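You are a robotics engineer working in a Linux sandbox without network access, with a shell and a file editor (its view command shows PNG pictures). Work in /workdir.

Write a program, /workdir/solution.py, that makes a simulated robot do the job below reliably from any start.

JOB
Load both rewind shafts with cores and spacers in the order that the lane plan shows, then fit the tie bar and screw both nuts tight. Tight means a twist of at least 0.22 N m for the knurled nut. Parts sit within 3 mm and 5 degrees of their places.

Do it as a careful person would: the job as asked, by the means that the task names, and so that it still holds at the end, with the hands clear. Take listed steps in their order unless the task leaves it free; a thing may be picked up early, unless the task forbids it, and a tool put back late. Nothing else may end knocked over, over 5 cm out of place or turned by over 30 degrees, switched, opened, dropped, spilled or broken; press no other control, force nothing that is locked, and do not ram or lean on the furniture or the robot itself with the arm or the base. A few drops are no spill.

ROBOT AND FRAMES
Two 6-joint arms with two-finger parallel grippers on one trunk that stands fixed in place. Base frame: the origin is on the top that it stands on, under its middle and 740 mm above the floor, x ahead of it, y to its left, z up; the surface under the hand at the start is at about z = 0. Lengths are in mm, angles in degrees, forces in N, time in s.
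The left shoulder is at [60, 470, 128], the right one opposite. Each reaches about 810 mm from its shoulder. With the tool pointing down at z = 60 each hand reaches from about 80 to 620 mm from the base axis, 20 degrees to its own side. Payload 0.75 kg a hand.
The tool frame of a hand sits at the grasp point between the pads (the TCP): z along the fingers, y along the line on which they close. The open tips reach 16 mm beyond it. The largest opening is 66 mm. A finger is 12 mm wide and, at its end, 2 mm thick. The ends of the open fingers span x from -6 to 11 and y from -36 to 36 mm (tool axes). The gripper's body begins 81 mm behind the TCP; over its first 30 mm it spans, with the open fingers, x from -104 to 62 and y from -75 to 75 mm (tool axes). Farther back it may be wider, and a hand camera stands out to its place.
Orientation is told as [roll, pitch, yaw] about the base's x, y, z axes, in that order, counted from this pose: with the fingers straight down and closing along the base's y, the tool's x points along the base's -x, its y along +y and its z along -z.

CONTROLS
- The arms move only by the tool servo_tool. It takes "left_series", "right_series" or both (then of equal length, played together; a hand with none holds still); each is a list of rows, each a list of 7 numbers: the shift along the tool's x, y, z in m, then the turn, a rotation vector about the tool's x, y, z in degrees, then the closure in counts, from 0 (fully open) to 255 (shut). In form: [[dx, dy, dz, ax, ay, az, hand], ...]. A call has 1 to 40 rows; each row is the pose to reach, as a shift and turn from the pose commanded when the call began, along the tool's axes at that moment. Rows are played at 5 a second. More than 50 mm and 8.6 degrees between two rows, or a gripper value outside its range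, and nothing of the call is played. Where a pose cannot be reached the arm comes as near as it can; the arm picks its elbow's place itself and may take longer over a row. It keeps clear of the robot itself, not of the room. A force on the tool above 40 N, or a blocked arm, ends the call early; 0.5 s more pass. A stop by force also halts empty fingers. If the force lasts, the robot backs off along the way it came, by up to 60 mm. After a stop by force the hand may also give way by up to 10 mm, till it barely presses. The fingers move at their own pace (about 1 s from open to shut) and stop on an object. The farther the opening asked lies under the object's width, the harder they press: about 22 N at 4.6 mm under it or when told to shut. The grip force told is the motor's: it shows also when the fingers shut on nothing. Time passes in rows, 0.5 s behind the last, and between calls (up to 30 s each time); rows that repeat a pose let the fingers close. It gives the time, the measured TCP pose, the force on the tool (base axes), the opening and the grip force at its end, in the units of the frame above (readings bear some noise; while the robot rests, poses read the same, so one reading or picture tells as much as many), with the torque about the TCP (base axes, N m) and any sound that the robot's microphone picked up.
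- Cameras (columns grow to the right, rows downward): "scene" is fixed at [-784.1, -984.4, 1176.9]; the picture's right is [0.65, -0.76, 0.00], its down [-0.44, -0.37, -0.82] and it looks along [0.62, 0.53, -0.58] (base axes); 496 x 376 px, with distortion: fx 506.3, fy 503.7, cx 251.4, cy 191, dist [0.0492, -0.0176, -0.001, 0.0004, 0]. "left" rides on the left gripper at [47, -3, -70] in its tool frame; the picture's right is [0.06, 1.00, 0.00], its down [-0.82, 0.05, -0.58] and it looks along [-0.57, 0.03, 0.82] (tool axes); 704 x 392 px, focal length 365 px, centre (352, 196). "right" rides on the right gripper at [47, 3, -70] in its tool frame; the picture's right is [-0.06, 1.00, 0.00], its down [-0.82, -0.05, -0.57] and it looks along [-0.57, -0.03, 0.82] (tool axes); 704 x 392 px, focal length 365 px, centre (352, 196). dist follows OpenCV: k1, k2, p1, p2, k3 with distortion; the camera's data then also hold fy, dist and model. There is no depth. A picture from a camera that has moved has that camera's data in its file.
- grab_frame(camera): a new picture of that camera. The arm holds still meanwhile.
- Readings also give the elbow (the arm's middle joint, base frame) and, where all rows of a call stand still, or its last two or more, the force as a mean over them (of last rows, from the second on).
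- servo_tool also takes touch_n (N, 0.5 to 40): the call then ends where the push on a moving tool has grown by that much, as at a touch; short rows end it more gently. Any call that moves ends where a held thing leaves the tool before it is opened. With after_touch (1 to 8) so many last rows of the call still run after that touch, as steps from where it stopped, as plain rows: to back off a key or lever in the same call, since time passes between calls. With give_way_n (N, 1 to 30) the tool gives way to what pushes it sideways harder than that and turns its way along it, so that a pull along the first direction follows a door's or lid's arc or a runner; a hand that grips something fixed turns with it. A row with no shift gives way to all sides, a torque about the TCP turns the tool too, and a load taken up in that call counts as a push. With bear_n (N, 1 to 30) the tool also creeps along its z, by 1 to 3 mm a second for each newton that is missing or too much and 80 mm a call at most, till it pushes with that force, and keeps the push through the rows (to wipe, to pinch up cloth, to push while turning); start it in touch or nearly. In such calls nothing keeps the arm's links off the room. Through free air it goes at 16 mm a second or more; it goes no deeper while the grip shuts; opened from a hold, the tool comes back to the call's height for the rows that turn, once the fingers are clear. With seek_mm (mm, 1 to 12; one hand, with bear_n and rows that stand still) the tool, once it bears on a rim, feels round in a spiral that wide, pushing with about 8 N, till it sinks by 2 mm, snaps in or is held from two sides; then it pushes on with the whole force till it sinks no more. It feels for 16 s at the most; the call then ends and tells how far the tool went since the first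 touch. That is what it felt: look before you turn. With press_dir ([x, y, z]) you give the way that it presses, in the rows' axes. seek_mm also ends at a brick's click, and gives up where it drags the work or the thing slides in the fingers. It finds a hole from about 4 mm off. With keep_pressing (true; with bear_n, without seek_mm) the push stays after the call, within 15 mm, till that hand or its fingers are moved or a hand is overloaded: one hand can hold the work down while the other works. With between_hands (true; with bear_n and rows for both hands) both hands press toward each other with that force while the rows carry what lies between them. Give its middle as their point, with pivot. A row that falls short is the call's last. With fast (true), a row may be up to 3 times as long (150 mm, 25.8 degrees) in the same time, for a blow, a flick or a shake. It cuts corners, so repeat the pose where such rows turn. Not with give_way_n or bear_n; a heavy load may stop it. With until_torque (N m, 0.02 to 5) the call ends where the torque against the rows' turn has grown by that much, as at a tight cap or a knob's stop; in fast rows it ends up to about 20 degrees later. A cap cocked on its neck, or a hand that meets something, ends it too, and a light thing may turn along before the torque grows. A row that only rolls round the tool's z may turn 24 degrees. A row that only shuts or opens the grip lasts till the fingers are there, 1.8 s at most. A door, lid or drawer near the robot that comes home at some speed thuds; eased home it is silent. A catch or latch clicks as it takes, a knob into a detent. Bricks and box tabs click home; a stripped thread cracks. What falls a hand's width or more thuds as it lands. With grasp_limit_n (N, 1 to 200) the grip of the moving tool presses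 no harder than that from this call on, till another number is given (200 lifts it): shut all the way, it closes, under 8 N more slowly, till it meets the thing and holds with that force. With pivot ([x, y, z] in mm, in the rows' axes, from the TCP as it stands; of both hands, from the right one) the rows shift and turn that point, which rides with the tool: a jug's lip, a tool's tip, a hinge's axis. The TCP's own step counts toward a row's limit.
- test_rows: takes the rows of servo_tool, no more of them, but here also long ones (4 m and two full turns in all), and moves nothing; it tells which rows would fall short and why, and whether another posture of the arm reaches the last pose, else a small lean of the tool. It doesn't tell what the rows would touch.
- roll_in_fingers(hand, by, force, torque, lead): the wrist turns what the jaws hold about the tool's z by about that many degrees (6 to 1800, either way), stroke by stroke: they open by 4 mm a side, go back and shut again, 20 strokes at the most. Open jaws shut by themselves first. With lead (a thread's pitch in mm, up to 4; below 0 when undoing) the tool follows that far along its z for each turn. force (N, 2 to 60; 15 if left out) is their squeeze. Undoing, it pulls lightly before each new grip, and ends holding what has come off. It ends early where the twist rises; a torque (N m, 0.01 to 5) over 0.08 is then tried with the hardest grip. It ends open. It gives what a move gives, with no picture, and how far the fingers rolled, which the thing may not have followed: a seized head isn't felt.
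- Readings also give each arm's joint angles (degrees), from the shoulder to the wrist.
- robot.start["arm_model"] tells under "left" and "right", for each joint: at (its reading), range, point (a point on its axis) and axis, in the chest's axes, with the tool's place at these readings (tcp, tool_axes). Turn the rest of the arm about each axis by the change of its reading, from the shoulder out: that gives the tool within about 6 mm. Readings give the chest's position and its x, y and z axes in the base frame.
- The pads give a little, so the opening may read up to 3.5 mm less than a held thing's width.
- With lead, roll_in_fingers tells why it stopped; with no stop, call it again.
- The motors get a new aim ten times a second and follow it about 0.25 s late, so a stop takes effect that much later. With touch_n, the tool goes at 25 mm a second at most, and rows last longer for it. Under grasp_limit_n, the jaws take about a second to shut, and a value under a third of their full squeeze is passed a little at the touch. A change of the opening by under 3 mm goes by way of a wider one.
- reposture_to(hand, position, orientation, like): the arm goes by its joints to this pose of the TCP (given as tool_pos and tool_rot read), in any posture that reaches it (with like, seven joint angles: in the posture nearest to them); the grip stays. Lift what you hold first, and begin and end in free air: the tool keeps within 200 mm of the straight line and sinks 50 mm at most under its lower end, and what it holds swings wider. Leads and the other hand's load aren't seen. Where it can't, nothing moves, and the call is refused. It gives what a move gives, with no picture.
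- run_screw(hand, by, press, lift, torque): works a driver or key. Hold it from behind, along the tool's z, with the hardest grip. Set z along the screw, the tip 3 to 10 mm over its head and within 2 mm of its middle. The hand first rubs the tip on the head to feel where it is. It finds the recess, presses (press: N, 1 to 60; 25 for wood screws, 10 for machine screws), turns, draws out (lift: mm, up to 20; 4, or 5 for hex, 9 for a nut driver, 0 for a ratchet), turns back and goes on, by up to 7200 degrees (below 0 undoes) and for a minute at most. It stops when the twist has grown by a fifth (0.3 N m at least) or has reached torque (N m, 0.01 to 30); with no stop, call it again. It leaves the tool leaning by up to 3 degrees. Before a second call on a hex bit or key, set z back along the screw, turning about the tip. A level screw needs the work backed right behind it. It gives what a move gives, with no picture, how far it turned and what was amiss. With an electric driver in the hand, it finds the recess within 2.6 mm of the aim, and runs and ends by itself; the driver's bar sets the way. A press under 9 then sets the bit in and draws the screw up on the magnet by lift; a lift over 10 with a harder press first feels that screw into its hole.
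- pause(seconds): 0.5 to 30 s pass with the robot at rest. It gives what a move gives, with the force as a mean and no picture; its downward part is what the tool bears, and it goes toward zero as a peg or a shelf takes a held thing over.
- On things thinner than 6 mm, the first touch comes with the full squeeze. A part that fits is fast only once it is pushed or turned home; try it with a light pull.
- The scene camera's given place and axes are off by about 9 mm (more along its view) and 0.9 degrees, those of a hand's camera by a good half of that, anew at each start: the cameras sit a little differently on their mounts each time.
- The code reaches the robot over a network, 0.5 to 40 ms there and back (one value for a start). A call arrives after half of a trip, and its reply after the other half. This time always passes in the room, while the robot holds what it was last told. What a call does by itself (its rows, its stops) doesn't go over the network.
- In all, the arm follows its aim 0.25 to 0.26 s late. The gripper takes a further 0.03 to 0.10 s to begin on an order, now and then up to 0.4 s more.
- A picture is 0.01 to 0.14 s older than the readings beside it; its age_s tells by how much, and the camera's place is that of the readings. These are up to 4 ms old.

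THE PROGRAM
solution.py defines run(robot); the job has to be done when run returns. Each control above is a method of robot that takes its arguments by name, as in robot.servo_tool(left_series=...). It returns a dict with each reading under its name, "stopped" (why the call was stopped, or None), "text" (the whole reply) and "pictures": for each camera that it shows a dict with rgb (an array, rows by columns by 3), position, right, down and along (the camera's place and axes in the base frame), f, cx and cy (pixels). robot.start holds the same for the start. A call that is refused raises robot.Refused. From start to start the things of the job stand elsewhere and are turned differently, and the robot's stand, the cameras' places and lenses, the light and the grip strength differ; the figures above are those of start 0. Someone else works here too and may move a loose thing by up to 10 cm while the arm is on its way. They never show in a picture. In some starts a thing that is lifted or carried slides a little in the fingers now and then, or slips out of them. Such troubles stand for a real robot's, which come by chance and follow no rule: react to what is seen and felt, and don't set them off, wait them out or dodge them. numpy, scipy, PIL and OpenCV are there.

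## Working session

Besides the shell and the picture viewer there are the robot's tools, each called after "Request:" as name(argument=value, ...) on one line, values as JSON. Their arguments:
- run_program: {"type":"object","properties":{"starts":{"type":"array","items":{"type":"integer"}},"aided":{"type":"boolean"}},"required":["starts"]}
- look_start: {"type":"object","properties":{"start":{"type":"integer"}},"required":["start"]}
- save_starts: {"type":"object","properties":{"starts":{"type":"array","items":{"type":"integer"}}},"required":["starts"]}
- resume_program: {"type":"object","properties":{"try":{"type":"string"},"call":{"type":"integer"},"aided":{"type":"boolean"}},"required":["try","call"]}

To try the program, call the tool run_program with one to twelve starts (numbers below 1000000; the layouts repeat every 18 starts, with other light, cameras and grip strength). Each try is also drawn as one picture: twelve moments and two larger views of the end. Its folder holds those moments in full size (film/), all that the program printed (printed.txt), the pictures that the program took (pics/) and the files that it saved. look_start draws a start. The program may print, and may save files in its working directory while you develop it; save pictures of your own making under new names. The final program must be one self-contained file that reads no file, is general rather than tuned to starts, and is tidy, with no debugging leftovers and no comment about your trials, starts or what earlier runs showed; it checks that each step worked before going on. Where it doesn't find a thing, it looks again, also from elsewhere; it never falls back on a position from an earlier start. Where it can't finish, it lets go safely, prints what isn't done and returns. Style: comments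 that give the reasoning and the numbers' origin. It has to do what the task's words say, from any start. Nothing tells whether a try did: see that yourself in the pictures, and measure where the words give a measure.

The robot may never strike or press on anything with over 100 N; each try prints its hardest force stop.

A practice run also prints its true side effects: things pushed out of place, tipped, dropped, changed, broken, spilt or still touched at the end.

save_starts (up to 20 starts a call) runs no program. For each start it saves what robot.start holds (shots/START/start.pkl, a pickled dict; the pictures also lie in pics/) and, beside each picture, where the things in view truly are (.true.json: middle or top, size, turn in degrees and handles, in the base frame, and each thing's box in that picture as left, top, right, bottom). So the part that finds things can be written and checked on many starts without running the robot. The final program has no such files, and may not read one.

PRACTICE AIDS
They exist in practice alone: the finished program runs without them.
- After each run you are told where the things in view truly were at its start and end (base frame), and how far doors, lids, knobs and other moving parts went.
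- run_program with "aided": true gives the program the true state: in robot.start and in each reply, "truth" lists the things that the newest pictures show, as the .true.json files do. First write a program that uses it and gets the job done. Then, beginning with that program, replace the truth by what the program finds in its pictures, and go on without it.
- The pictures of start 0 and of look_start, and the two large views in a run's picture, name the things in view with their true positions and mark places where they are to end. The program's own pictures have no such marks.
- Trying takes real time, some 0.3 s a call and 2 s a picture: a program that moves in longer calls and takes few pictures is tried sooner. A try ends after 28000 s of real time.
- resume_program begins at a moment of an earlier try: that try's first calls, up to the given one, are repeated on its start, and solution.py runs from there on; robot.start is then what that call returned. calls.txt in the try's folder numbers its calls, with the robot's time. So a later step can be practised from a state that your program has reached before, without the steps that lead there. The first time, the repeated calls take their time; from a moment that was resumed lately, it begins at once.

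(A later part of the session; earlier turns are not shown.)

```bash
cd /workdir && cat src/60_job.py; cat dev/rec.py dev/build.sh
```

```text
# ---------------------------------------------------------------------------------------------
# The job
# ---------------------------------------------------------------------------------------------

# Where the left hand looks from (x, y, z, yaw, lean); the right hand does the mirror image. The
# views cover all that an arm reaches twice over, and turn the wrist enough to show its errors.
SURVEY = ((340, 360, 290, -150, 0), (380, 180, 290, -135, 0), (320, 240, 290, -75, -12),
          (180, 270, 290, -90, -12), (290, 130, 200, -55, 20), (330, 90, 200, -100, 0),
          (200, 120, 290, -15, -12), (180, 240, 290, 0, -12), (300, 270, 250, 0, 15),
          (340, 150, 290, 70, -12), (320, 200, 290, 95, -12), (260, 510, 290, -30, -12))
PARKED = (260, 510, 290, -30, -12)
LEANS = range(-24, 41, 8)
DETOUR_COST = 10       # of putting a part down on its way, in the units of `best_stance`
ATTEMPTS = 8
LIGHT_SQUEEZE = 8      # N; a card core gives 0.1 mm a newton, and has 1.2 mm of play on its shaft
LOWEST_PINCH = STUD_TOP_Z - 88     # any lower over a shaft, the stud would meet the palm
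NUDGES = 1.3 * np.array([(0, 0), (0, 0), (1, 0), (-1, 0), (0, 1), (0, -1), (1, 1), (-1, -1)])
STROKE = 155           # the wrist rolls 175 degrees either way
SNUG, TIGHT = 0.12, 0.36           # N m; the 0.22 asked, and room for 0.05 of friction and noise


def grip_height(kind):
    """The pinch's height over a part's foot: deep enough to hold, and clear of the table."""
    return 4.0 if kind is HOLE else 8.0 if kind is NUT else max(kind.height - 14.0, 6.0)


def centre_height(kind):
    return BAR_HALF[2] if kind is HOLE else kind.foot + kind.height / 2


def foot_point(kind, grip):
    """The middle of a held part's underside, in the tool's frame."""
    return grip.centre - centre_height(kind) * Z @ hand_axes(0, grip.lean)


class Job:
    def __init__(self, robot):
        self.robot = robot
        self.world = World(robot.start)
        self.arms = [Arm(robot, side, self.world) for side in SIDES]
        self.arm = self.arms[1]                    # the one at work; the other one is parked

    # ----- Looking -----

    def use(self, arm):
        if arm is not self.arm:
            self.view(*PARKED)
            arm.read(self.arm.reply)
            self.arm = arm

    def nearest_arm(self, place):
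        return min(self.arms, key=lambda arm: norm(place[:2] - SHOULDER[arm.side][:2]))

    def go(self, place, axes):
        if not (self.arm.travel(place, axes) or self.arm.travel(place, axes)):
            raise Trouble(f'the {self.arm.side} arm was stopped on its way')

    def view(self, x, y, z, yaw, lean):
        own = -MIRROR[self.arm.side]
        self.go(np.array([x, own * y, z], float), hand_axes(own * yaw, lean))

    def survey(self, aside=0):
        """Pictures of the whole table; `aside` turns all views by that many degrees."""
        for arm in self.arms:
            self.use(arm)
            for x, y, z, yaw, lean in SURVEY:
                self.view(x, y, z, yaw + aside, lean)
                yield arm.shoot()

    def get_bearings(self):
        """Survey the table and read the lane plan."""
        shots = []
        for aside in (0, 15, -15):
            shots += self.survey(aside)
            self.world.calibrate(shots)
            header = find_header(self.world, shots)
            if self.world.collars and header:
                break
        else:
            raise Trouble('the shafts or the lane plan are not to be seen')
        dbg([(t.kind.name, t.place.round(1).tolist(), len(t.sightings)) for t in self.world.things])  # DEV
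        for back, aside in ((290, 0), (250, 30), (320, -30)):
            middle, yaw = header
            place = at_height(middle + turn(Z, yaw) @ (-back, aside - COLUMN_PITCH / 2, 0), 250)
            self.use(self.nearest_arm(place))
            self.go(place, hand_axes(yaw, 17))
            shots.append(self.arm.shoot())
            header = find_header(self.world, shots)
            lanes = read_lanes(shots[-1], self.world.camera(shots[-1]), *header)
            if lanes:
                return lanes
        raise Trouble('the lane plan could not be read')

    def look(self):
        return self.world.take_in(self.arm.shoot())

    def search(self, kind, near=None):
        """Look for a part not yet known: all round a place if one is given, else everywhere."""
        known = set(self.world.things)
        for shot in self.survey(10) if near is None else self.look_round(near):
            self.world.take_in(shot)
            if any(set(part.things) - known for part in self.world.parts(kind)):
                return

    def look_round(self, near):
        outward = self.arm.outward(near)
        for aside in (0, 35, -35, 90, -90):
            for back, lean in ((120, -5), (190, 5)):
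                axes = hand_axes(outward + aside, lean)
                place = at_height(near, 270) - back * turn(Z, outward + aside) @ X
                if reachable(self.arm.joints(place, axes)) and 130 < place[0] < 470:
                    self.go(place, axes)
                    yield self.arm.shoot()
                    break

    # ----- Fetching a part -----

    def plan(self, kind, goal, yaws):
        """The cheapest way to take a part of this kind: (part, arm, yaw, lean, yaw at the goal).

        `goal` lists the places that the pinch must then reach, at one of `yaws`. The last value
        is None where the part must first be put down nearer to the goal.
        """
        options = []
        for arm, lean in itertools.product(self.arms, LEANS):
            ways = [] if lean and kind is NUT else stances(arm, goal, yaws, lean, self.goal_blocks(goal[0]))
            onward, goal_yaw = min([*ways, (DETOUR_COST, None)], key=lambda way: way[0])
            for part in self.world.parts(kind):
                places = [at_height(part.place, z) for z in (grip_height(kind), LOOK_Z)]
                doubt = 2 / min(len(thing.sightings) for thing in part.things)
                options += [(cost + onward + doubt, part, arm, yaw, lean, goal_yaw) for cost, yaw
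                            in stances(arm, places, part.yaws, lean, self.world.blocks(part.things))]
        for _, part, arm, yaw, lean, goal_yaw in sorted(options, key=lambda option: option[0]):
            dbg('plan', kind.name, _, part.place, arm.side, yaw, lean, goal_yaw)  # DEV
            if arm.clear_of_itself(at_height(part.place, grip_height(kind)), hand_axes(yaw, lean)):
                return part, arm, yaw, lean, goal_yaw
        raise Trouble(f'no hand can get at the {kind.name}')

    def goal_blocks(self, place):
        """What is in the way at a place on the fixture. The fingers pass the shaft under them."""
        return [block for block in self.world.blocks()
                if norm(block.place - place[:2]) > 5 or block.top == STUD_TOP_Z]

    def fetch(self, kind, goal, yaws):
        """Bring a part over its goal, in a hand that can fit it. Gives its Grip and the yaw."""
        for _ in range(ATTEMPTS):
            if not self.world.parts(kind):
                self.search(kind)
            if not self.world.parts(kind):
                raise Trouble(f'no {kind.name} is to be seen')
            part, arm, yaw, lean, goal_yaw = self.plan(kind, goal, yaws)
            self.use(arm)
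            try:
                grip = self.pick(part, yaw, lean)
                if grip and goal_yaw is not None:
                    self.go(at_height(goal[0], TRAVEL_Z), hand_axes(goal_yaw, grip.lean))
                    return grip, goal_yaw
                if grip:
                    self.search(kind, self.put_down(grip, goal[0]))
            except Slipped:
                self.search(kind, arm.pose()[0])
        raise Trouble(f'the {kind.name} could not be gripped')

    def pick(self, part, yaw, lean):
        """Grip a part where it lies. None if it has been moved or the fingers miss it."""
        arm, kind, axes = self.arm, part.kind, hand_axes(yaw, lean)
        top = kind.foot + kind.height
        self.go(looking_place(at_height(part.place, grip_height(kind)), yaw, lean), axes)
        seen = [thing for thing in self.look() if thing in part.things]
        if not seen:
            dbg('NOT THERE', [(t.kind.name, t.place) for t in self.world.things[-2:]])  # DEV
            self.forget(part)
            if all(norm(other.place - part.place) > 130 for other in self.world.parts(kind)):
                self.search(kind, part.place)
        if not seen or seen[0].kind is not kind:
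            return None
        middle = np.mean([thing.place for thing in part.things], axis=0)
        # A nut has to lie on the axis about which the wrist will turn it.
        point = ON_AXIS if kind is NUT else PINCH
        place = at_height(middle, grip_height(kind))
        if not (arm.settle(at_height(middle, top + 10), axes, point, 2, 4)
                and arm.settle(place, axes, point, 0.5 if kind is NUT else 1, 1.5)):
            return None
        self.forget(part)
        arm.grasp(kind, LIGHT_SQUEEZE if kind in CORES.values() else FULL_SQUEEZE)
        tcp, axes = arm.pose(np.zeros(3))
        centre = (at_height(middle, centre_height(kind)) - tcp) @ axes
        dbg('gripped', arm.gap, arm.reply[f'{arm.side}_grip_force'], centre)  # DEV
        return Grip(centre * (1, 0, 1), np.degrees(np.arctan2(-axes[2, 0], -axes[2, 2])))

    def forget(self, part):
        for thing in part.things:
            thing.there = False

    def put_down(self, grip, goal):
        """Put the held part on a free spot where the arm nearest to `goal` can take it upright."""
        arm, kind, blocks = self.arm, self.arm.holding, self.world.blocks()
        taker = self.nearest_arm(goal)
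        options = []
        for spot in itertools.product(range(130, 420, 25), range(-300, 301, 25)):
            places = [at_height(spot, z) for z in (grip_height(kind), 60)]
            ends = places[0] + np.outer((-60, 0, 60), Y) * (kind is HOLE)
            room = min(distance(block, ends).min() for block in blocks)
            if room > 40 and taker.joints(places[1], hand_axes(0))[2] > 40:
                options.append((norm(places[0] - goal) / 10 - min(room, 75), places))
        for _, places in sorted(options, key=lambda option: option[0]):
            ways = stances(arm, places, (-90, 90) if kind is HOLE else ALL_ROUND, grip.lean, blocks)
            cost, yaw = min(ways, default=(np.inf, None))
            if (cost < abs(grip.lean) / 8 + 4
                    and arm.clear_of_itself(places[0], hand_axes(yaw, grip.lean))):
                break
        else:
            raise Trouble(f'there is no room to put the {kind.name} down')
        place = at_height(places[0], 0)
        dbg('put down', place, yaw)  # DEV
        self.go(place + 55 * Z, hand_axes(yaw, grip.lean))
        self.lower(self.line_up(grip, yaw, place + 8 * Z, aside=3), place, 5)
        arm.release()
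        return place

    # ----- Handling the held part -----

    def measure(self, grip):
        """How the part lies in the fingers now, given how it lay."""
        arm = self.arm
        shot, (camera, view) = arm.shoot(), arm.errors.mount
        if arm.holding is not HOLE:
            return shot.fit_held(arm.holding, (camera, view), grip) or grip
        axes = hand_axes(-grip.skew, grip.lean).T
        off = shot.fit_bar((grip.centre - camera) @ view, view.T @ axes)
        if off is None:
            return grip
        return Grip(grip.centre + axes @ off[:3], grip.lean + off[3], grip.skew + off[4])

    def line_up(self, grip, yaw, place, aside=0.6):
        """Hold the part level with its foot at a place. It may slide, so look after each move."""
        arm, kind = self.arm, self.arm.holding
        grip = self.measure(grip)
        for _ in range(3):
            # The wrist will turn a nut, so the hand stays upright. The stud levels the nut.
            axes = hand_axes(yaw - grip.skew, 0 if kind is NUT else grip.lean)
            arm.settle(place, axes, foot_point(kind, grip), aside)
            before, grip = grip, self.measure(grip)
            if norm(np.hstack(grip) - np.hstack(before)) < 1.2:
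                break
        return grip

    def lower(self, grip, place, speed):
        """Take the held part's foot to a place. Gives by how much it stays above that."""
        point = foot_point(self.arm.holding, grip)
        self.arm.move(place, None, point, speed, free=False)
        dbg('lowered', place[2], self.arm.pose(point)[0] - place, self.arm.gap, [(t['centre'], t['tilt']) for t in self.arm.reply.get('truth', []) if norm(t['centre'] - self.arm.pose(grip.centre)[0]) < 14])  # DEV
        return self.arm.pose(point)[0][2] - place[2]

    # ----- Rings -----

    def load_ring(self, kind, collar, foot):
        """Put a ring on a shaft, with its foot at the height `foot`."""
        for _ in range(ATTEMPTS):
            with suppress(Slipped):                # it may well have slipped onto its shaft
                self.slide_on(kind, collar, max(foot + 1.5, LOWEST_PINCH - grip_height(kind)))
            for across in (90, 0, -90, 45):
                high = self.ring_too_high(kind, collar, foot)
                if high is None:
                    break
                if high < 6:
                    return
                self.press_ring(collar, foot + kind.height, across)
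            else:
                raise Trouble(f'the {kind.name} sticks on its shaft')
            self.search(kind, collar.place)
        raise Trouble(f'the {kind.name} keeps slipping')

    def slide_on(self, kind, collar, lowest):
        """Guide a ring down a shaft, and let go with its foot at the height `lowest`."""
        goal = [at_height(collar.place, z) for z in (lowest + grip_height(kind), STUD_TOP_Z)]
        grip, yaw = self.fetch(kind, goal, ALL_ROUND)
        # A ring that meets the shaft's taper with its near side tips in the fingers and wedges.
        # Met with its far side, the wrist gives way. So the aim is short of the middle.
        ahead, short = turn(Z, yaw) @ X, 1.5
        for _ in range(4):
            aim = at_height(collar.place, SHAFT_TOP_Z) - short * ahead
            level = self.line_up(grip, yaw, aim + 8 * Z)
            stuck = self.lower(level, aim - 18 * Z, 3) > 7
            grip = self.measure(level)
            tipped = grip.lean - level.lean
            dbg('TIPPED' if stuck or abs(tipped) >= 5 else 'tipped', tipped)  # DEV
            if not stuck and abs(tipped) < 5:
                self.lower(grip, at_height(collar.place, lowest) - ahead, 8)
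                break
            short += np.clip(tipped / 7, -1.5, 1.5)
            self.lower(grip, aim + 12 * Z, 5)
        else:
            raise Trouble(f'the {kind.name} does not go onto its shaft')
        self.arm.release()

    def ring_too_high(self, kind, collar, foot):
        """How far over `foot` the ring's colour begins on the shaft. None if it isn't there."""
        yaw = self.arm.outward(collar.place)
        self.go(at_height(collar.place, TRAVEL_Z) - 90 * turn(Z, yaw) @ X, hand_axes(yaw))
        shot = self.arm.shoot()
        self.world.take_in(shot)
        camera = self.world.camera(shot)
        near_side = at_height(collar.place + kind.outer * unit(camera[0][:2] - collar.place), 0)
        points = near_side + np.outer(np.arange(foot, STUD_TOP_Z), Z)
        shown = shot.colours_at(points[None], *camera)[kind.colour][0]
        dbg('SEATED', ''.join('.#'[int(v)] for v in shown))  # DEV
        return next((high for high in range(len(shown) - 8) if shown[high:high + 8].all()), None)

    def press_ring(self, collar, top, across):
        """Run the fingertips down beside the shaft. They meet a wedged ring's high side first."""
        arm = self.arm
        axes = hand_axes(arm.outward(collar.place) + across)
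        dbg('PRESS', across)  # DEV
        arm.release(2 * SHAFT_RADIUS + 3)
        self.go(at_height(collar.place, TRAVEL_Z), axes)
        arm.settle(at_height(collar.place, STUD_TOP_Z + 5), axes, aside=1)
        arm.move(at_height(collar.place, max(top, LOWEST_PINCH)), speed=4, free=False)
        arm.release()

    # ----- The tie bar -----

    def fit_bar(self):
        for _ in range(ATTEMPTS):
            with suppress(Slipped):
                self.lay_bar()
            if self.bar_seated():
                return
            self.search(HOLE, self.world.plate().place)
        raise Trouble('the tie bar keeps slipping')

    def lay_bar(self):
        plate = self.world.plate()
        goal = [at_height(plate.place, z + grip_height(HOLE)) for z in (SHAFT_TOP_Z, STUD_TOP_Z + 8)]
        grip, yaw = self.fetch(HOLE, goal, (plate.yaw, plate.yaw + 180))
        for nudge in NUDGES:
            aim = at_height(self.world.plate().place + nudge, STUD_TOP_Z)
            level = self.line_up(grip, yaw, aim + 8 * Z, aside=0.5)
            stuck = self.lower(level, aim - 10 * Z, 3) > 6
            grip = self.measure(level)
            # With one end on top of its stud, the bar tips in the fingers by about 10 degrees.
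            if not stuck and abs(grip.lean - level.lean) < 3:
                self.lower(grip, at_height(self.world.plate().place, SHAFT_TOP_Z + 1), 4)
                return self.arm.release()
            dbg('BAR AGAIN')  # DEV
            self.lower(grip, aim + 18 * Z, 5)
        raise Trouble('the tie bar does not go over the studs')

    def bar_seated(self):
        """Whether the hand, where it has let go, sees the bar lie level on the shafts."""
        shot, plate = self.arm.shoot(), self.world.plate()
        camera, view = self.world.camera(shot)
        axes = turn(Z, bearing(view[:, 2]) + wrapped(plate.yaw - bearing(view[:, 2]), 180))
        centre = at_height(plate.place, SHAFT_TOP_Z + BAR_HALF[2])
        off = shot.fit_bar((centre - camera) @ view, view.T @ axes)
        return off is not None and np.abs(off).max() < 4

    # ----- The nuts -----

    def screw_nut(self, collar):
        for _ in range(ATTEMPTS):
            turned = 0
            with suppress(Slipped):                # it may well have slipped onto its stud
                turned = self.start_nut(collar)
            try:
                self.run_down(collar, turned)
                return self.tighten(collar)
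            except Slipped:
                self.search(NUT, collar.place)
        raise Trouble('the nut keeps slipping')

    def start_nut(self, collar):
        """Set a nut on its stud and turn it till it bears a light pull. Gives that turn."""
        goal = [at_height(collar.place, z + grip_height(NUT)) for z in (NUT_SEAT_Z, STUD_TOP_Z + 5)]
        grip, yaw = self.fetch(NUT, goal, ALL_ROUND)
        arm = self.arm
        for nudge in NUDGES:
            aim = at_height(collar.place + nudge, STUD_TOP_Z)
            grip = self.line_up(grip, yaw, aim + 6 * Z, aside=0.5)
            self.lower(grip, aim - 7 * Z, 3)
            before = arm.rolled
            runs_free = arm.roll(STROKE - before, until_torque=SNUG)       # else it is cocked
            if runs_free and self.lower(grip, aim + 6 * Z, 3) < -6:
                self.lower(grip, aim - 3 * Z, 3)
                return arm.rolled - before
            dbg('NUT AGAIN')  # DEV
            arm.roll(max(before - 90, -STROKE) - arm.rolled)
            self.lower(grip, aim + 10 * Z, 3)
        raise Trouble('the nut does not take on its thread')

    def grip_nut(self, collar, z, squeeze):
        """Wind the wrist back and take a new hold of the nut on this stud, at the height z."""
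        arm = self.arm
        arm.release(2 * NUT.outer + 14)
        arm.roll(-STROKE - arm.rolled)
        axes = hand_axes(bearing(-arm.pose()[1][:, 0]))
        arm.settle(at_height(collar.place, z), axes, ON_AXIS, 1, 2)
        arm.grasp(NUT, squeeze)

    def run_down(self, collar, turned):
        """Turn the nut down with a light grip till it is snug. The hand follows the thread."""
        for _ in range(14):
            foot = THREAD_START_Z - turned / 360 * THREAD_LEAD
            self.grip_nut(collar, max(foot, NUT_SEAT_Z + 1) + grip_height(NUT), LIGHT_SQUEEZE)
            before = self.arm.rolled
            runs_free = self.arm.roll(STROKE - before, until_torque=SNUG)
            turned += self.arm.rolled - before
            if not runs_free and THREAD_START_Z - turned / 360 * THREAD_LEAD < NUT_SEAT_Z + 1.5:
                dbg('snug', turned)  # DEV
                return
        raise Trouble('the nut does not come down on the tie bar')

    def tighten(self, collar):
        """Turn on in small steps, reading the twist. Over 0.6 N m the fingers would slip off."""
        arm = self.arm
        for _ in range(3):
            self.grip_nut(collar, NUT_SEAT_Z + 1 + grip_height(NUT), FULL_SQUEEZE)
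            gap, twists = arm.gap, [0]
            while arm.rolled < 0 and arm.gap > gap - 1.5:
                arm.roll(np.clip(50 * (TIGHT - twists[-1]), 1.5, 1.5 * len(twists)), step=4)
                twists.append(arm.twist)
                if min(twists[-2:]) > TIGHT - 0.05 and twists[-1] > TIGHT:
                    dbg('TIGHT', np.array(twists), arm.rolled + STROKE, arm.gap - gap)  # DEV
                    return arm.release()
            dbg('NOT TIGHT', np.array(twists), arm.gap - gap)  # DEV
        raise Trouble('the nut does not get tight')

    def check_nut(self, collar):
        """Try a nut once more: drawing down the bar's other end may have eased it."""
        self.use(self.nearest_arm(collar.place))
        self.go(at_height(collar.place, STUD_TOP_Z + 12), hand_axes(self.arm.outward(collar.place)))
        self.tighten(collar)

    # ----- The whole job -----

    def steps(self, lanes):
        """The steps in the leaflet's order: the rings level by level, the bar, the nuts."""
        collars, steps = self.world.collars, []
        for level in range(max(map(len, lanes.values()))):
            for shaft, rings in lanes.items():
                if level < len(rings):
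                    foot = SEAT_Z + sum(ring.height for ring in rings[:level])
                    steps.append((f'{rings[level].name} on shaft {shaft}',
                                  partial(self.load_ring, rings[level], collars[shaft], foot)))
        steps.append(('tie bar', self.fit_bar))
        steps += [(f'nut {shaft}', partial(self.screw_nut, collars[shaft])) for shaft in 'AB']
        return steps + [('last check of nut A', partial(self.check_nut, collars['A']))]

    def withdraw(self):
        """Take the hand clear."""
        if self.arm.holding:
            self.arm.release()
        self.view(*PARKED)


def run(robot):
    job = Job(robot)
    steps = [('the whole job', None)]
    try:
        steps = job.steps(job.get_bearings())
        while steps:
            dbg('STEP', steps[0][0]); pickle.dump(job_state(job), open(f'state{14 - len(steps)}.pkl', 'wb'))  # DEV
            steps[0][1]()
            steps.pop(0)
    except (Trouble, robot.Refused) as trouble:
        dbg(traceback.format_exc())  # DEV
        print(f'Stopped: {trouble}. Not done: {", ".join(name for name, _ in steps)}.')
    with suppress(Trouble, robot.Refused):
        job.withdraw()


# ---- development recorder ----
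import pickle, contextlib, traceback, time, sys, builtins
LOG = []
class Rec:
    def __init__(s, robot): s.r = robot; s.start = robot.start; s.Refused = robot.Refused; LOG.append(('start', {}, robot.start))
    def __getattr__(s, n):
        f = getattr(s.r, n)
        def g(**k):
            r = f(**k); LOG.append((n, k, r)); return r
        return g
np.set_printoptions(precision=2, suppress=True, linewidth=200)
_out = None
def dbg(*a):
    global _out
    _out = _out or open('out.txt', 'w')
    t = next((r['time_s'] for n, k, r in LOG[::-1] if 'time_s' in r), 0)
    builtins.print(f'[{len(LOG)-1} {t:.0f}s]', *[np.round(x, 2) if isinstance(x, float) else x for x in a], file=_out, flush=True)
_run = run
def run(robot):
    t0 = time.time(); c0 = time.process_time()
    try: _run(Rec(robot))
    except BaseException:
        dbg(traceback.format_exc()); raise
    finally:
        pickle.dump(LOG, open('log.pkl', 'wb')); dbg('real', time.time() - t0, 'cpu', time.process_time() - c0)
def job_state(job):
    w = job.world
    return dict(err={k: (e.given_mount, e.values) for k, e in w.errors.items()}, fingers=w.fingers, tips=w.fingertips,
        things=[(t.place, t.there, [(s.side, s.q, {ROUNDS.index(k): tuple(f) for k, f in s.fits.items()}) for s in t.sightings]) for t in w.things],
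        collars={k: w.things.index(t) for k, t in w.collars.items()}, arm=job.arms.index(job.arm), call=len(LOG) - 1,
        arms=[{k: np.copy(getattr(a, k)) for k in ('extra_lag', 'heading', 'command')} for a in job.arms])
def restore(job, S):
    w = job.world; w.errors = {k: ArmErrors(k, *m, v) for k, (m, v) in S['err'].items()}; w.fingers = S['fingers']; w.fingertips = S['tips']; w.things = []
    for place, there, ss in S['things']:
        t = Thing(); w.things.append(t)
        for side, q, fits in ss: t.add(Sighting(side, q, {ROUNDS[k]: Fit(*f) for k, f in fits.items()}), place)
        t.there = there
    w.collars = {k: w.things[i] for k, i in S['collars'].items()}; job.arm = job.arms[S['arm']]
    for a, d in zip(job.arms, S['arms']): a.__dict__.update(d)
#!/bin/bash
# build.sh dev|final [extra file]
cd /workdir
if [ "$1" = final ]; then cat src/*.py | grep -v '# DEV$' > solution.py; else cat src/*.py $2 dev/rec.py > solution.py; fi
python3 -m py_compile solution.py && wc -l solution.py
```

```bash
cd /workdir && ls runs | tail -30; cat dev/load.py; cat dev/m.py; cat dev/resume.py; grep -v settle runs/016_start2/out.txt | head -80
```

```text
006_start2
006_start3
006_start4
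006_start5
006_start6
006_start8
006_start9
007_start1
007_start8
008_start1
009_start1
009_start13
009_start5
009_start8
010_start13
010_start2
010_start3
010_start5
011_start5
012_start5
013_start5
014_start3
015_start13
015_start5
016_start12
016_start13
016_start15
016_start16
016_start2
016_start3
import glob, pickle, sys
exec(''.join(open(f).read() for f in sorted(glob.glob('/workdir/src/*.py'))))
np.set_printoptions(precision=2, suppress=True, linewidth=200)
def log(name): return pickle.load(open(f'/workdir/runs/{name}/log.pkl','rb'))
def shots_of(L, upto=None):
    out=[]; last=L[0][2]
    for i,e in enumerate(L[:upto]):
        n,k,r=e[:3]
        if 'time_s' in r: last=r
        for side in SIDES:
            if side in r.get('pictures',{}):
                s=Shot(side,inverse(side,*read_pose(last,side)),r['pictures'][side]); s.i=i; s.gap=last[side+'_finger_gap']; out.append(s)
    return out
def truth_of(L):
    T={}
    for e in L:
        for t in e[2].get('truth',[]):
            if 'centre' in t: T[t['name'],tuple(t['centre'])]=t
    return list(T.values())
def dbg(*a): print(*a)
#!/usr/bin/env python3
"""m.py out cols scale files...  -> montage"""
import sys, numpy as np, cv2, os
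out, cols, sc = sys.argv[1], int(sys.argv[2]), float(sys.argv[3])
ims=[]
for f in sys.argv[4:]:
    rot = f.endswith('@'); f=f.rstrip('@')
    im=cv2.imread(f)
    if rot: im=im[::-1,::-1].copy()
    im=cv2.resize(im,None,fx=sc,fy=sc,interpolation=cv2.INTER_CUBIC if sc>1 else cv2.INTER_AREA)
    cv2.putText(im,os.path.basename(f)[:-4],(3,12),0,0.45,(0,255,255),1)
    ims.append(im)
h=max(i.shape[0] for i in ims); w=max(i.shape[1] for i in ims)
ims=[np.pad(i,((0,h-i.shape[0]+2),(0,w-i.shape[1]+2),(0,0))) for i in ims]
while len(ims)%cols: ims.append(np.zeros_like(ims[0]))
cv2.imwrite('/workdir/pics/'+out+'.png',np.vstack([np.hstack(ims[i:i+cols]) for i in range(0,len(ims),cols)]))
#!/usr/bin/env python3
"""resume.py state.pkl body.py -> builds solution.py whose run() restores the state and runs the body (def body(job))"""
import sys, pickle, base64, zlib, os
raw=open(sys.argv[1],'rb').read()
open('/workdir/dev/_extra.py','w').write(open(sys.argv[2]).read()+f'''
def run(robot):
    import base64, zlib
    S = pickle.loads(zlib.decompress(base64.b64decode({base64.b64encode(zlib.compress(raw))!r})))
    fake = dict(position=np.zeros(3), right=X, down=Y, along=Z)
    robot.start = dict(robot.start, pictures={{side: fake for side in SIDES}})
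    job = Job(robot); restore(job, S); body(job)
''')
os.system('/workdir/dev/build.sh dev dev/_extra.py'); print('call', pickle.loads(raw)['call'])
[51 77s] [('core 22 mm', [59.0, 138.5], 7), ('collar A', [365.7, 36.9], 10), ('nut', [302.3, 190.4], 11), ('core 30 mm', [232.3, 57.4], 12), ('core 15 mm', [247.0, -34.3], 11), ('core 15 mm', [90.5, -86.4], 7), ('spacer 15 mm', [249.6, -172.3], 11), ('nut', [533.4, -80.2], 12), ('tie bar', [507.7, 38.1], 12), ('spacer 22 mm', [460.1, 324.2], 10), ('collar B', [365.5, -80.0], 10), ('tie bar', [480.7, 151.6], 7), ('core 22 mm', [421.5, -394.4], 7), ('spacer 15 mm', [361.2, -241.2], 8), ('spacer 22 mm', [284.6, -391.1], 5), ('spacer 30 mm', [467.4, -216.8], 8)]
[53 92s] A brown 14.55
[53 92s] A blue 22.42
[53 92s] A brown 14.55
[53 92s] A red 30.91
[53 92s] A brown 21.82
[53 92s] B yellow 15.76
[53 92s] B brown 23.03
[53 92s] B yellow 14.55
[53 92s] B brown 30.3
[53 92s] B blue 21.82
[53 92s] STEP core 15 mm on shaft A
[53 92s] plan core 15 mm 5.12 [247.02 -34.33] left -90 0 -60
[64 116s] gripped 44.8 6.5 [ 4.37 -0.8  14.2 ]
[66 119s] held core 15 mm [ 4.37 -0.   14.2  -0.09] [ 4.62  0.09 15.58 -1.39] 674 0.35
[69 123s] held core 15 mm [ 4.62  0.09 15.58 -1.39] [ 4.61  0.09 15.61 -1.66] 662 0.4
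[70 126s] lowered 106.0 [ 0.06 -1.25  7.75] 44.8 [([364.0, 38.0, 120.0], 2)]
[71 126s] held core 15 mm [ 4.61  0.09 15.61 -1.66] [ 5.1   0.11 12.64  7.37] 378 0.99
[71 126s] TIPPED 9.03
[72 128s] lowered 136.0 [ 0.16 -1.06  2.29] 44.8 [([365.0, 36.0, 141.0], 2)]
[73 128s] held core 15 mm [ 5.1   0.11 12.64  7.37] [ 4.62  0.1  15.61 -1.54] 660 0.4
[76 131s] held core 15 mm [ 4.62  0.1  15.61 -1.54] [ 4.61  0.1  15.6  -1.51] 684 0.44
[77 135s] lowered 106.0 [ 0.75 -1.29  6.55] 44.8 [([364.0, 38.0, 119.0], 1)]
[78 135s] held core 15 mm [ 4.61  0.1  15.6  -1.51] [ 5.09  0.09 11.89  9.57] 296 0.99
[78 135s] TIPPED 11.08
[79 138s] lowered 136.0 [ 0.43 -0.43  1.99] 44.8 [([364.0, 38.0, 140.0], 1)]
[80 138s] held core 15 mm [ 5.09  0.09 11.89  9.57] [ 4.62  0.1  15.59 -1.47] 676 0.4
[87 146s] held core 15 mm [ 4.62  0.1  15.59 -1.47] [ 4.61  0.09 15.58 -1.45] 742 0.4
[88 149s] lowered 106.0 [ 0.24 -0.17  6.76] 44.8 [([363.0, 40.0, 119.0], 17)]
[89 149s] held core 15 mm [ 4.61  0.09 15.58 -1.45] [  3.32   0.15  15.59 -18.98] 364 0.44
[89 149s] TIPPED -17.53
[90 151s] lowered 136.0 [-0.27  0.79 -1.45] 44.8 [([360.0, 44.0, 141.0], 17)]
[91 151s] held core 15 mm [  3.32   0.15  15.59 -18.98] [  3.33   0.1   15.6  -18.07] 768 0.37
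[93 156s] SLIPPED core 15 mm 39.6 [350.47  57.85 109.99]
[96 160s] SEATED ...................................................................................###########..................................
[96 160s] PRESS 90
[101 177s] STOPPED ['stops so far: 1, the hardest at 44 N', 'stopped in row 13 (left hand): the force on the tool passed its limit at 44 N (the readings are from after the stop); the commanded pose is now the measured one']
[104 183s] SEATED ..................................................................................############..................................
[104 183s] PRESS 0
[111 200s] STOPPED ['stops so far: 1, the hardest at 44 N', 'stopped in row 12 (left hand): the held thing left the tool; the commanded pose is now the measured one']
[114 204s] SEATED .....................................................................................##########.................................
[114 204s] PRESS -90
[119 221s] STOPPED ['stops so far: 2, the hardest at 44 N', 'stopped in row 13 (left hand): the force on the tool passed its limit at 44 N (the readings are from after the stop); the commanded pose is now the measured one']
[122 227s] SEATED ....................................................................................##########..................................
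[122 227s] PRESS 45
[127 243s] STOPPED ['stops so far: 3, the hardest at 44 N', 'stopped in row 13 (left hand): the force on the tool passed its limit at 42 N (the readings are from after the stop); the commanded pose is now the measured one']
[128 245s] Traceback (most recent call last):
  File "solution.py", line 1420, in run
    steps[0][1]()
    ~~~~~~~~~~~^^
  File "solution.py", line 1227, in load_ring
    raise Trouble(f'the {kind.name} sticks on its shaft')
<run_path>.Trouble: the core 15 mm sticks on its shaft

[129 250s] real 291.3 cpu 20.37
```

View /workdir/start0/pics/000_scene.png

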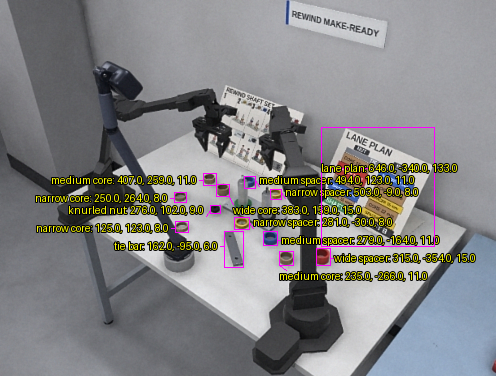

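```bash
cd /workdir && for s in 016_start3 016_start12 016_start13 016_start15 016_start16; do echo == $s; grep -E "STEP|gripped|lowered|TIPPED|tipped|plan|SLIP|STOP" runs/$s/out.txt | cut -c1-170 | head -34; done
```

```text
== 016_start3
[53 94s] STEP core 15 mm on shaft A
[53 94s] plan core 15 mm 5.04 [211.08  48.93] left -75 0 -60
[64 115s] plan core 15 mm 5.1 [396.2  160.99] left -45 0 -60
[73 133s] gripped 44.7 8.1 [ 5.41  0.97 13.93]
[82 147s] lowered 106.0 [ 0.38 -0.38  3.6 ] 44.7 [([364.0, 38.0, 117.0], 1)]
[83 147s] TIPPED -25.45
[84 150s] lowered 136.0 [ 0.19 -0.14  2.47] 44.7 [([362.0, 42.0, 148.0], 1)]
[91 160s] lowered 106.0 [ 0.5   0.17 10.05] 44.7 [([365.0, 37.0, 123.0], 1)]
[92 160s] TIPPED 5.25
[93 162s] lowered 136.0 [0.49 1.07 2.02] 44.7 [([364.0, 38.0, 145.0], 1)]
[97 167s] lowered 106.0 [-0.16 -0.03  8.74] 44.7 [([364.0, 38.0, 122.0], 1)]
[98 167s] TIPPED 6.6
[99 170s] lowered 136.0 [-0.94 -0.2   1.9 ] 44.7 [([362.0, 38.0, 144.0], 1)]
[103 176s] lowered 106.0 [ 0.74 -0.43  3.81] 44.7 [([364.0, 38.0, 117.0], 2)]
[104 176s] tipped -0.72
[105 179s] lowered 53.5 [ 0.74 -0.51  3.3 ] 44.7 [([364.0, 38.0, 64.0], 1)]
[108 183s] STEP spacer 15 mm on shaft B
[108 183s] plan spacer 15 mm 3.74 [ 362.96 -358.93] right 15 0 45
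[116 199s] gripped 50.5 28.9 [ 3.81  0.46 12.95]
[122 212s] lowered 106.0 [-0.12  0.05  0.03] 50.5 [([363.0, -78.0, 112.0], 1)]
[123 212s] TIPPED 14.86
[124 215s] lowered 136.0 [-0.18 -0.57 -1.53] 50.5 [([364.0, -78.0, 138.0], 0)]
[128 221s] lowered 106.0 [ 1.03  0.58 -0.83] 50.5 [([364.0, -79.0, 112.0], 0)]
[129 221s] TIPPED 15.68
[130 224s] lowered 136.0 [ 0.46 -0.24 -1.16] 50.5 [([364.0, -79.0, 138.0], 1)]
[138 235s] lowered 106.0 [2.08 1.73 0.85] 50.5 [([364.0, -79.0, 113.0], 1)]
[139 235s] TIPPED 15.01
[140 239s] lowered 136.0 [-0.57 -1.   -2.68] 50.5 [([362.0, -80.0, 136.0], 1)]
[144 245s] lowered 106.0 [2.26 1.49 4.99] 50.3 [([363.0, -79.0, 118.0], 15)]
[145 245s] TIPPED 11.85
[146 248s] lowered 136.0 [-0.87 -0.53 -1.37] 50.3 [([361.0, -80.0, 134.0], 15)]
== 016_start12
[53 92s] STEP core 15 mm on shaft A
[53 92s] plan core 15 mm 3.54 [186.24  -9.61] right 75 0 45
[62 110s] gripped 44.5 6.2 [ 4.01  0.73 13.06]
[68 122s] lowered 106.0 [0.54 0.12 1.07] 44.5 [([364.0, -62.0, 113.0], 2)]
[69 122s] tipped -1.17
[70 124s] lowered 53.5 [ 0.43 -0.11  2.74] 44.5 [([364.0, -62.0, 62.0], 2)]
[73 130s] STEP spacer 15 mm on shaft B
[73 130s] plan spacer 15 mm 4.02 [ 446.05 -300.42] right 45 0 45
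[81 143s] gripped 50.7 25.8 [ 3.72 -0.01 12.37]
[86 152s] lowered 106.0 [0.12 0.35 1.16] 50.3 [([363.0, -178.0, 113.0], 1)]
[87 152s] TIPPED 14.16
[88 155s] lowered 136.0 [ 0.14 -0.09 -1.96] 50.3 [([364.0, -178.0, 136.0], 1)]
[94 163s] lowered 106.0 [1.34 0.96 2.98] 50.0 [([364.0, -179.0, 115.0], 8)]
[95 163s] TIPPED 11.54
[96 166s] lowered 136.0 [-0.22 -0.28 -2.95] 50.0 [([363.0, -179.0, 133.0], 8)]
[100 171s] lowered 106.0 [2.4  2.03 3.35] 50.0 [([363.0, -178.0, 115.0], 7)]
[101 171s] TIPPED 14.76
[102 174s] lowered 136.0 [-0.04 -0.42 -2.15] 50.0 [([362.0, -180.0, 134.0], 7)]
[106 179s] lowered 106.0 [3.05 2.84 5.24] 49.6 [([363.0, -179.0, 117.0], 9)]
[107 179s] TIPPED -44.57
[108 182s] lowered 136.0 [ 0.95  0.21 -1.22] 49.6 [([358.0, -185.0, 138.0], 9)]
== 016_start13
[53 94s] STEP core 15 mm on shaft A
[53 94s] plan core 15 mm 3.85 [290.5  285.02] left -45 0 -60
[63 113s] gripped 46.0 8.1 [ 3.8  -0.26 13.07]
[69 124s] lowered 106.0 [ 0.31 -1.09  3.96] 46.0 [([314.0, 88.0, 116.0], 1)]
[70 124s] TIPPED 11.42
[71 127s] lowered 136.0 [ 0.64 -0.62  3.82] 46.0 [([315.0, 87.0, 142.0], 2)]
[76 134s] lowered 106.0 [ 0.82 -1.91  0.14] 46.0 [([314.0, 88.0, 112.0], 2)]
[77 134s] tipped -1.12
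[78 137s] lowered 53.5 [ 0.3  -1.16  2.24] 46.0 [([314.0, 88.0, 62.0], 0)]
[81 142s] STEP spacer 15 mm on shaft B
[81 142s] plan spacer 15 mm 3.86 [ 216.39 -161.72] right 60 0 60
[90 159s] gripped 50.7 32.4 [ 4.57 -0.17 13.91]
[98 173s] lowered 106.0 [ 0.24  0.22 -1.54] 50.7 [([314.0, -28.0, 109.0], 1)]
[99 173s] tipped -1.04
[100 175s] lowered 53.5 [-0.09  0.24  2.91] 50.7 [([314.0, -28.0, 62.0], 1)]
[103 181s] STEP spacer 22 mm on shaft A
[103 181s] plan spacer 22 mm 3.94 [420.58 270.91] left -45 0 -60
[111 197s] gripped 50.7 32.8 [ 4.56  0.42 12.38]
[119 211s] lowered 106.0 [ 0.7  -1.01  2.09] 50.7 [([314.0, 88.0, 118.0], 1)]
[120 211s] TIPPED 5.43
[121 214s] lowered 136.0 [0.18 0.11 1.83] 50.7 [([314.0, 88.0, 146.0], 1)]
[129 225s] lowered 106.0 [ 0.78 -1.22  0.81] 50.7 [([314.0, 88.0, 116.0], 2)]
[130 225s] TIPPED 8.29
[131 228s] lowered 136.0 [ 0.01  0.96 -1.89] 50.7 [([313.0, 89.0, 141.0], 1)]
[135 234s] lowered 106.0 [ 1.33 -2.18  1.  ] 50.7 [([314.0, 88.0, 117.0], 2)]
[136 234s] TIPPED 8.1
[137 237s] lowered 136.0 [ 0.07  0.75 -3.38] 50.7 [([313.0, 90.0, 140.0], 1)]
[141 243s] lowered 106.0 [ 1.99 -3.2   1.04] 50.7 [([314.0, 89.0, 117.0], 1)]
[142 243s] TIPPED 8.02
[143 247s] lowered 136.0 [-0.15  0.12 -3.05] 50.7 [([312.0, 90.0, 140.0], 1)]
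== 016_start15
[53 92s] STEP core 15 mm on shaft A
[53 92s] plan core 15 mm 7.38 [164.05 124.56] left -60 8 -60
[62 111s] gripped 45.9 8.0 [ 2.94  0.58 12.99]
[69 124s] lowered 106.0 [ 0.01 -0.13 -1.6 ] 45.9 [([314.0, -12.0, 111.0], 2)]
[70 124s] tipped -1.66
[71 127s] lowered 53.5 [ 0.17 -0.11  1.05] 45.9 [([314.0, -12.0, 61.0], 2)]
[74 132s] STEP spacer 15 mm on shaft B
[74 132s] plan spacer 15 mm 3.52 [ 161.47 -225.01] right 75 0 60
[82 149s] gripped 50.8 33.2 [ 3.38 -0.71 14.13]
[90 162s] lowered 106.0 [-0.03  0.88  1.78] 50.8 [([314.0, -128.0, 113.0], 0)]
[91 162s] TIPPED 13.71
[92 165s] lowered 136.0 [-0.06 -0.38 -0.45] 50.8 [([315.0, -127.0, 136.0], 1)]
[97 172s] lowered 106.0 [0.62 1.19 1.98] 50.8 [([314.0, -128.0, 113.0], 0)]
[98 172s] TIPPED 14.65
[99 175s] lowered 136.0 [0.27 0.49 0.45] 50.8 [([314.0, -128.0, 137.0], 0)]
[108 187s] lowered 106.0 [1.32 2.77 1.97] 50.8 [([314.0, -128.0, 113.0], 2)]
[109 187s] tipped -2.4
[110 190s] lowered 53.5 [0.41 0.47 0.09] 50.8 [([314.0, -128.0, 59.0], 2)]
[113 195s] STEP spacer 22 mm on shaft A
[113 195s] plan spacer 22 mm 5.16 [ 456.6  -439.63] right 45 0 60
[121 209s] gripped 49.1 33.0 [ 2.68  0.71 10.64]
[131 226s] lowered 106.0 [ 0.56 -0.41 -0.21] 49.1 [([314.0, -12.0, 114.0], 1)]
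[132 226s] TIPPED 9.14
[133 229s] lowered 136.0 [ 1.03 -0.72 -0.93] 49.1 [([315.0, -11.0, 142.0], 1)]
[139 237s] lowered 106.0 [ 0.83  0.65 -1.44] 49.1 [([314.0, -12.0, 113.0], 0)]
[140 237s] TIPPED 10.07
[141 239s] lowered 136.0 [-0.07 -0.27 -0.23] 49.1 [([313.0, -11.0, 141.0], 0)]
[145 244s] lowered 106.0 [1.4  1.78 8.27] 49.1 [([314.0, -13.0, 123.0], 2)]
[146 244s] TIPPED 1.85
[147 248s] lowered 136.0 [ 0.2  -0.83 -0.35] 49.1 [([311.0, -16.0, 145.0], 2)]
[151 253s] lowered 106.0 [1.69 2.32 1.66] 49.1 [([314.0, -12.0, 116.0], 1)]
[152 253s] TIPPED 7.95
[153 256s] lowered 136.0 [ 0.46 -0.6  -0.35] 49.1 [([312.0, -14.0, 142.0], 1)]
== 016_start16
[53 92s] STEP core 15 mm on shaft A
[53 92s] plan core 15 mm 8.04 [514.73 152.17] left -30 16 -60
[61 110s] gripped 46.2 6.9 [ 2.79  2.24 12.63]
[67 122s] lowered 106.0 [-0.01 -0.18 -1.17] 46.2 [([364.0, -12.0, 111.0], 1)]
[68 122s] tipped -0.62
[69 124s] lowered 53.5 [ 0.21 -0.31  1.13] 46.2 [([364.0, -12.0, 61.0], 1)]
[72 129s] STEP spacer 15 mm on shaft B
[72 129s] plan spacer 15 mm 4.01 [ 382.27 -412.26] right 45 0 45
[80 145s] gripped 50.7 33.2 [ 4.17 -0.17 12.8 ]
[85 155s] lowered 106.0 [ 0.16  0.12 -0.9 ] 50.7 [([364.0, -128.0, 110.0], 1)]
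[86 155s] tipped -1.41
[87 158s] lowered 53.5 [-0.1  -0.14  2.11] 50.7 [([364.0, -128.0, 61.0], 1)]
[90 162s] STEP spacer 22 mm on shaft A
[90 162s] plan spacer 22 mm 7.92 [418.07 110.38] left -45 16 -60
[98 180s] gripped 50.7 33.0 [ 3.    0.1  11.69]
[104 191s] lowered 106.0 [ 0.77 -0.45  0.18] 50.7 [([364.0, -12.0, 116.0], 1)]
[105 191s] tipped 3.37
[106 194s] lowered 51.5 [-0.16  0.66  1.93] 50.7 [([364.0, -12.0, 62.0], 0)]
[109 199s] STEP core 22 mm on shaft B
[109 199s] plan core 22 mm 9.85 [488.63 -75.51] right 105 0 45
[119 221s] gripped 44.8 6.6 [1.39 1.03 9.12]
[124 232s] lowered 106.0 [ 0.5   0.31 -0.49] 44.6 [([364.0, -128.0, 115.0], 1)]
[125 232s] TIPPED 7.94
[126 235s] lowered 136.0 [-0.09  0.24 -1.1 ] 44.6 [([364.0, -127.0, 144.0], 1)]
[131 242s] lowered 106.0 [1.15 0.74 2.51] 44.6 [([363.0, -129.0, 119.0], 8)]
[132 242s] tipped 3.77
[133 245s] lowered 51.5 [ 0.67 -0.62  2.25] 44.6 [([364.0, -128.0, 63.0], 2)]
[136 250s] STEP core 15 mm on shaft A
[136 250s] plan core 15 mm 6.07 [340.71 243.44] left -45 16 -60
[145 268s] gripped 45.2 8.1 [ 2.43 -0.47 12.19]
[154 285s] lowered 106.0 [ 0.58 -0.85 -1.7 ] 45.2 [([364.0, -12.0, 111.0], 2)]
[155 285s] tipped -0.55
[156 287s] lowered 58.5 [ 0.37 -0.31 -0.1 ] 45.2 [([364.0, -12.0, 65.0], 0)]
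[159 292s] STEP spacer 15 mm on shaft B
```

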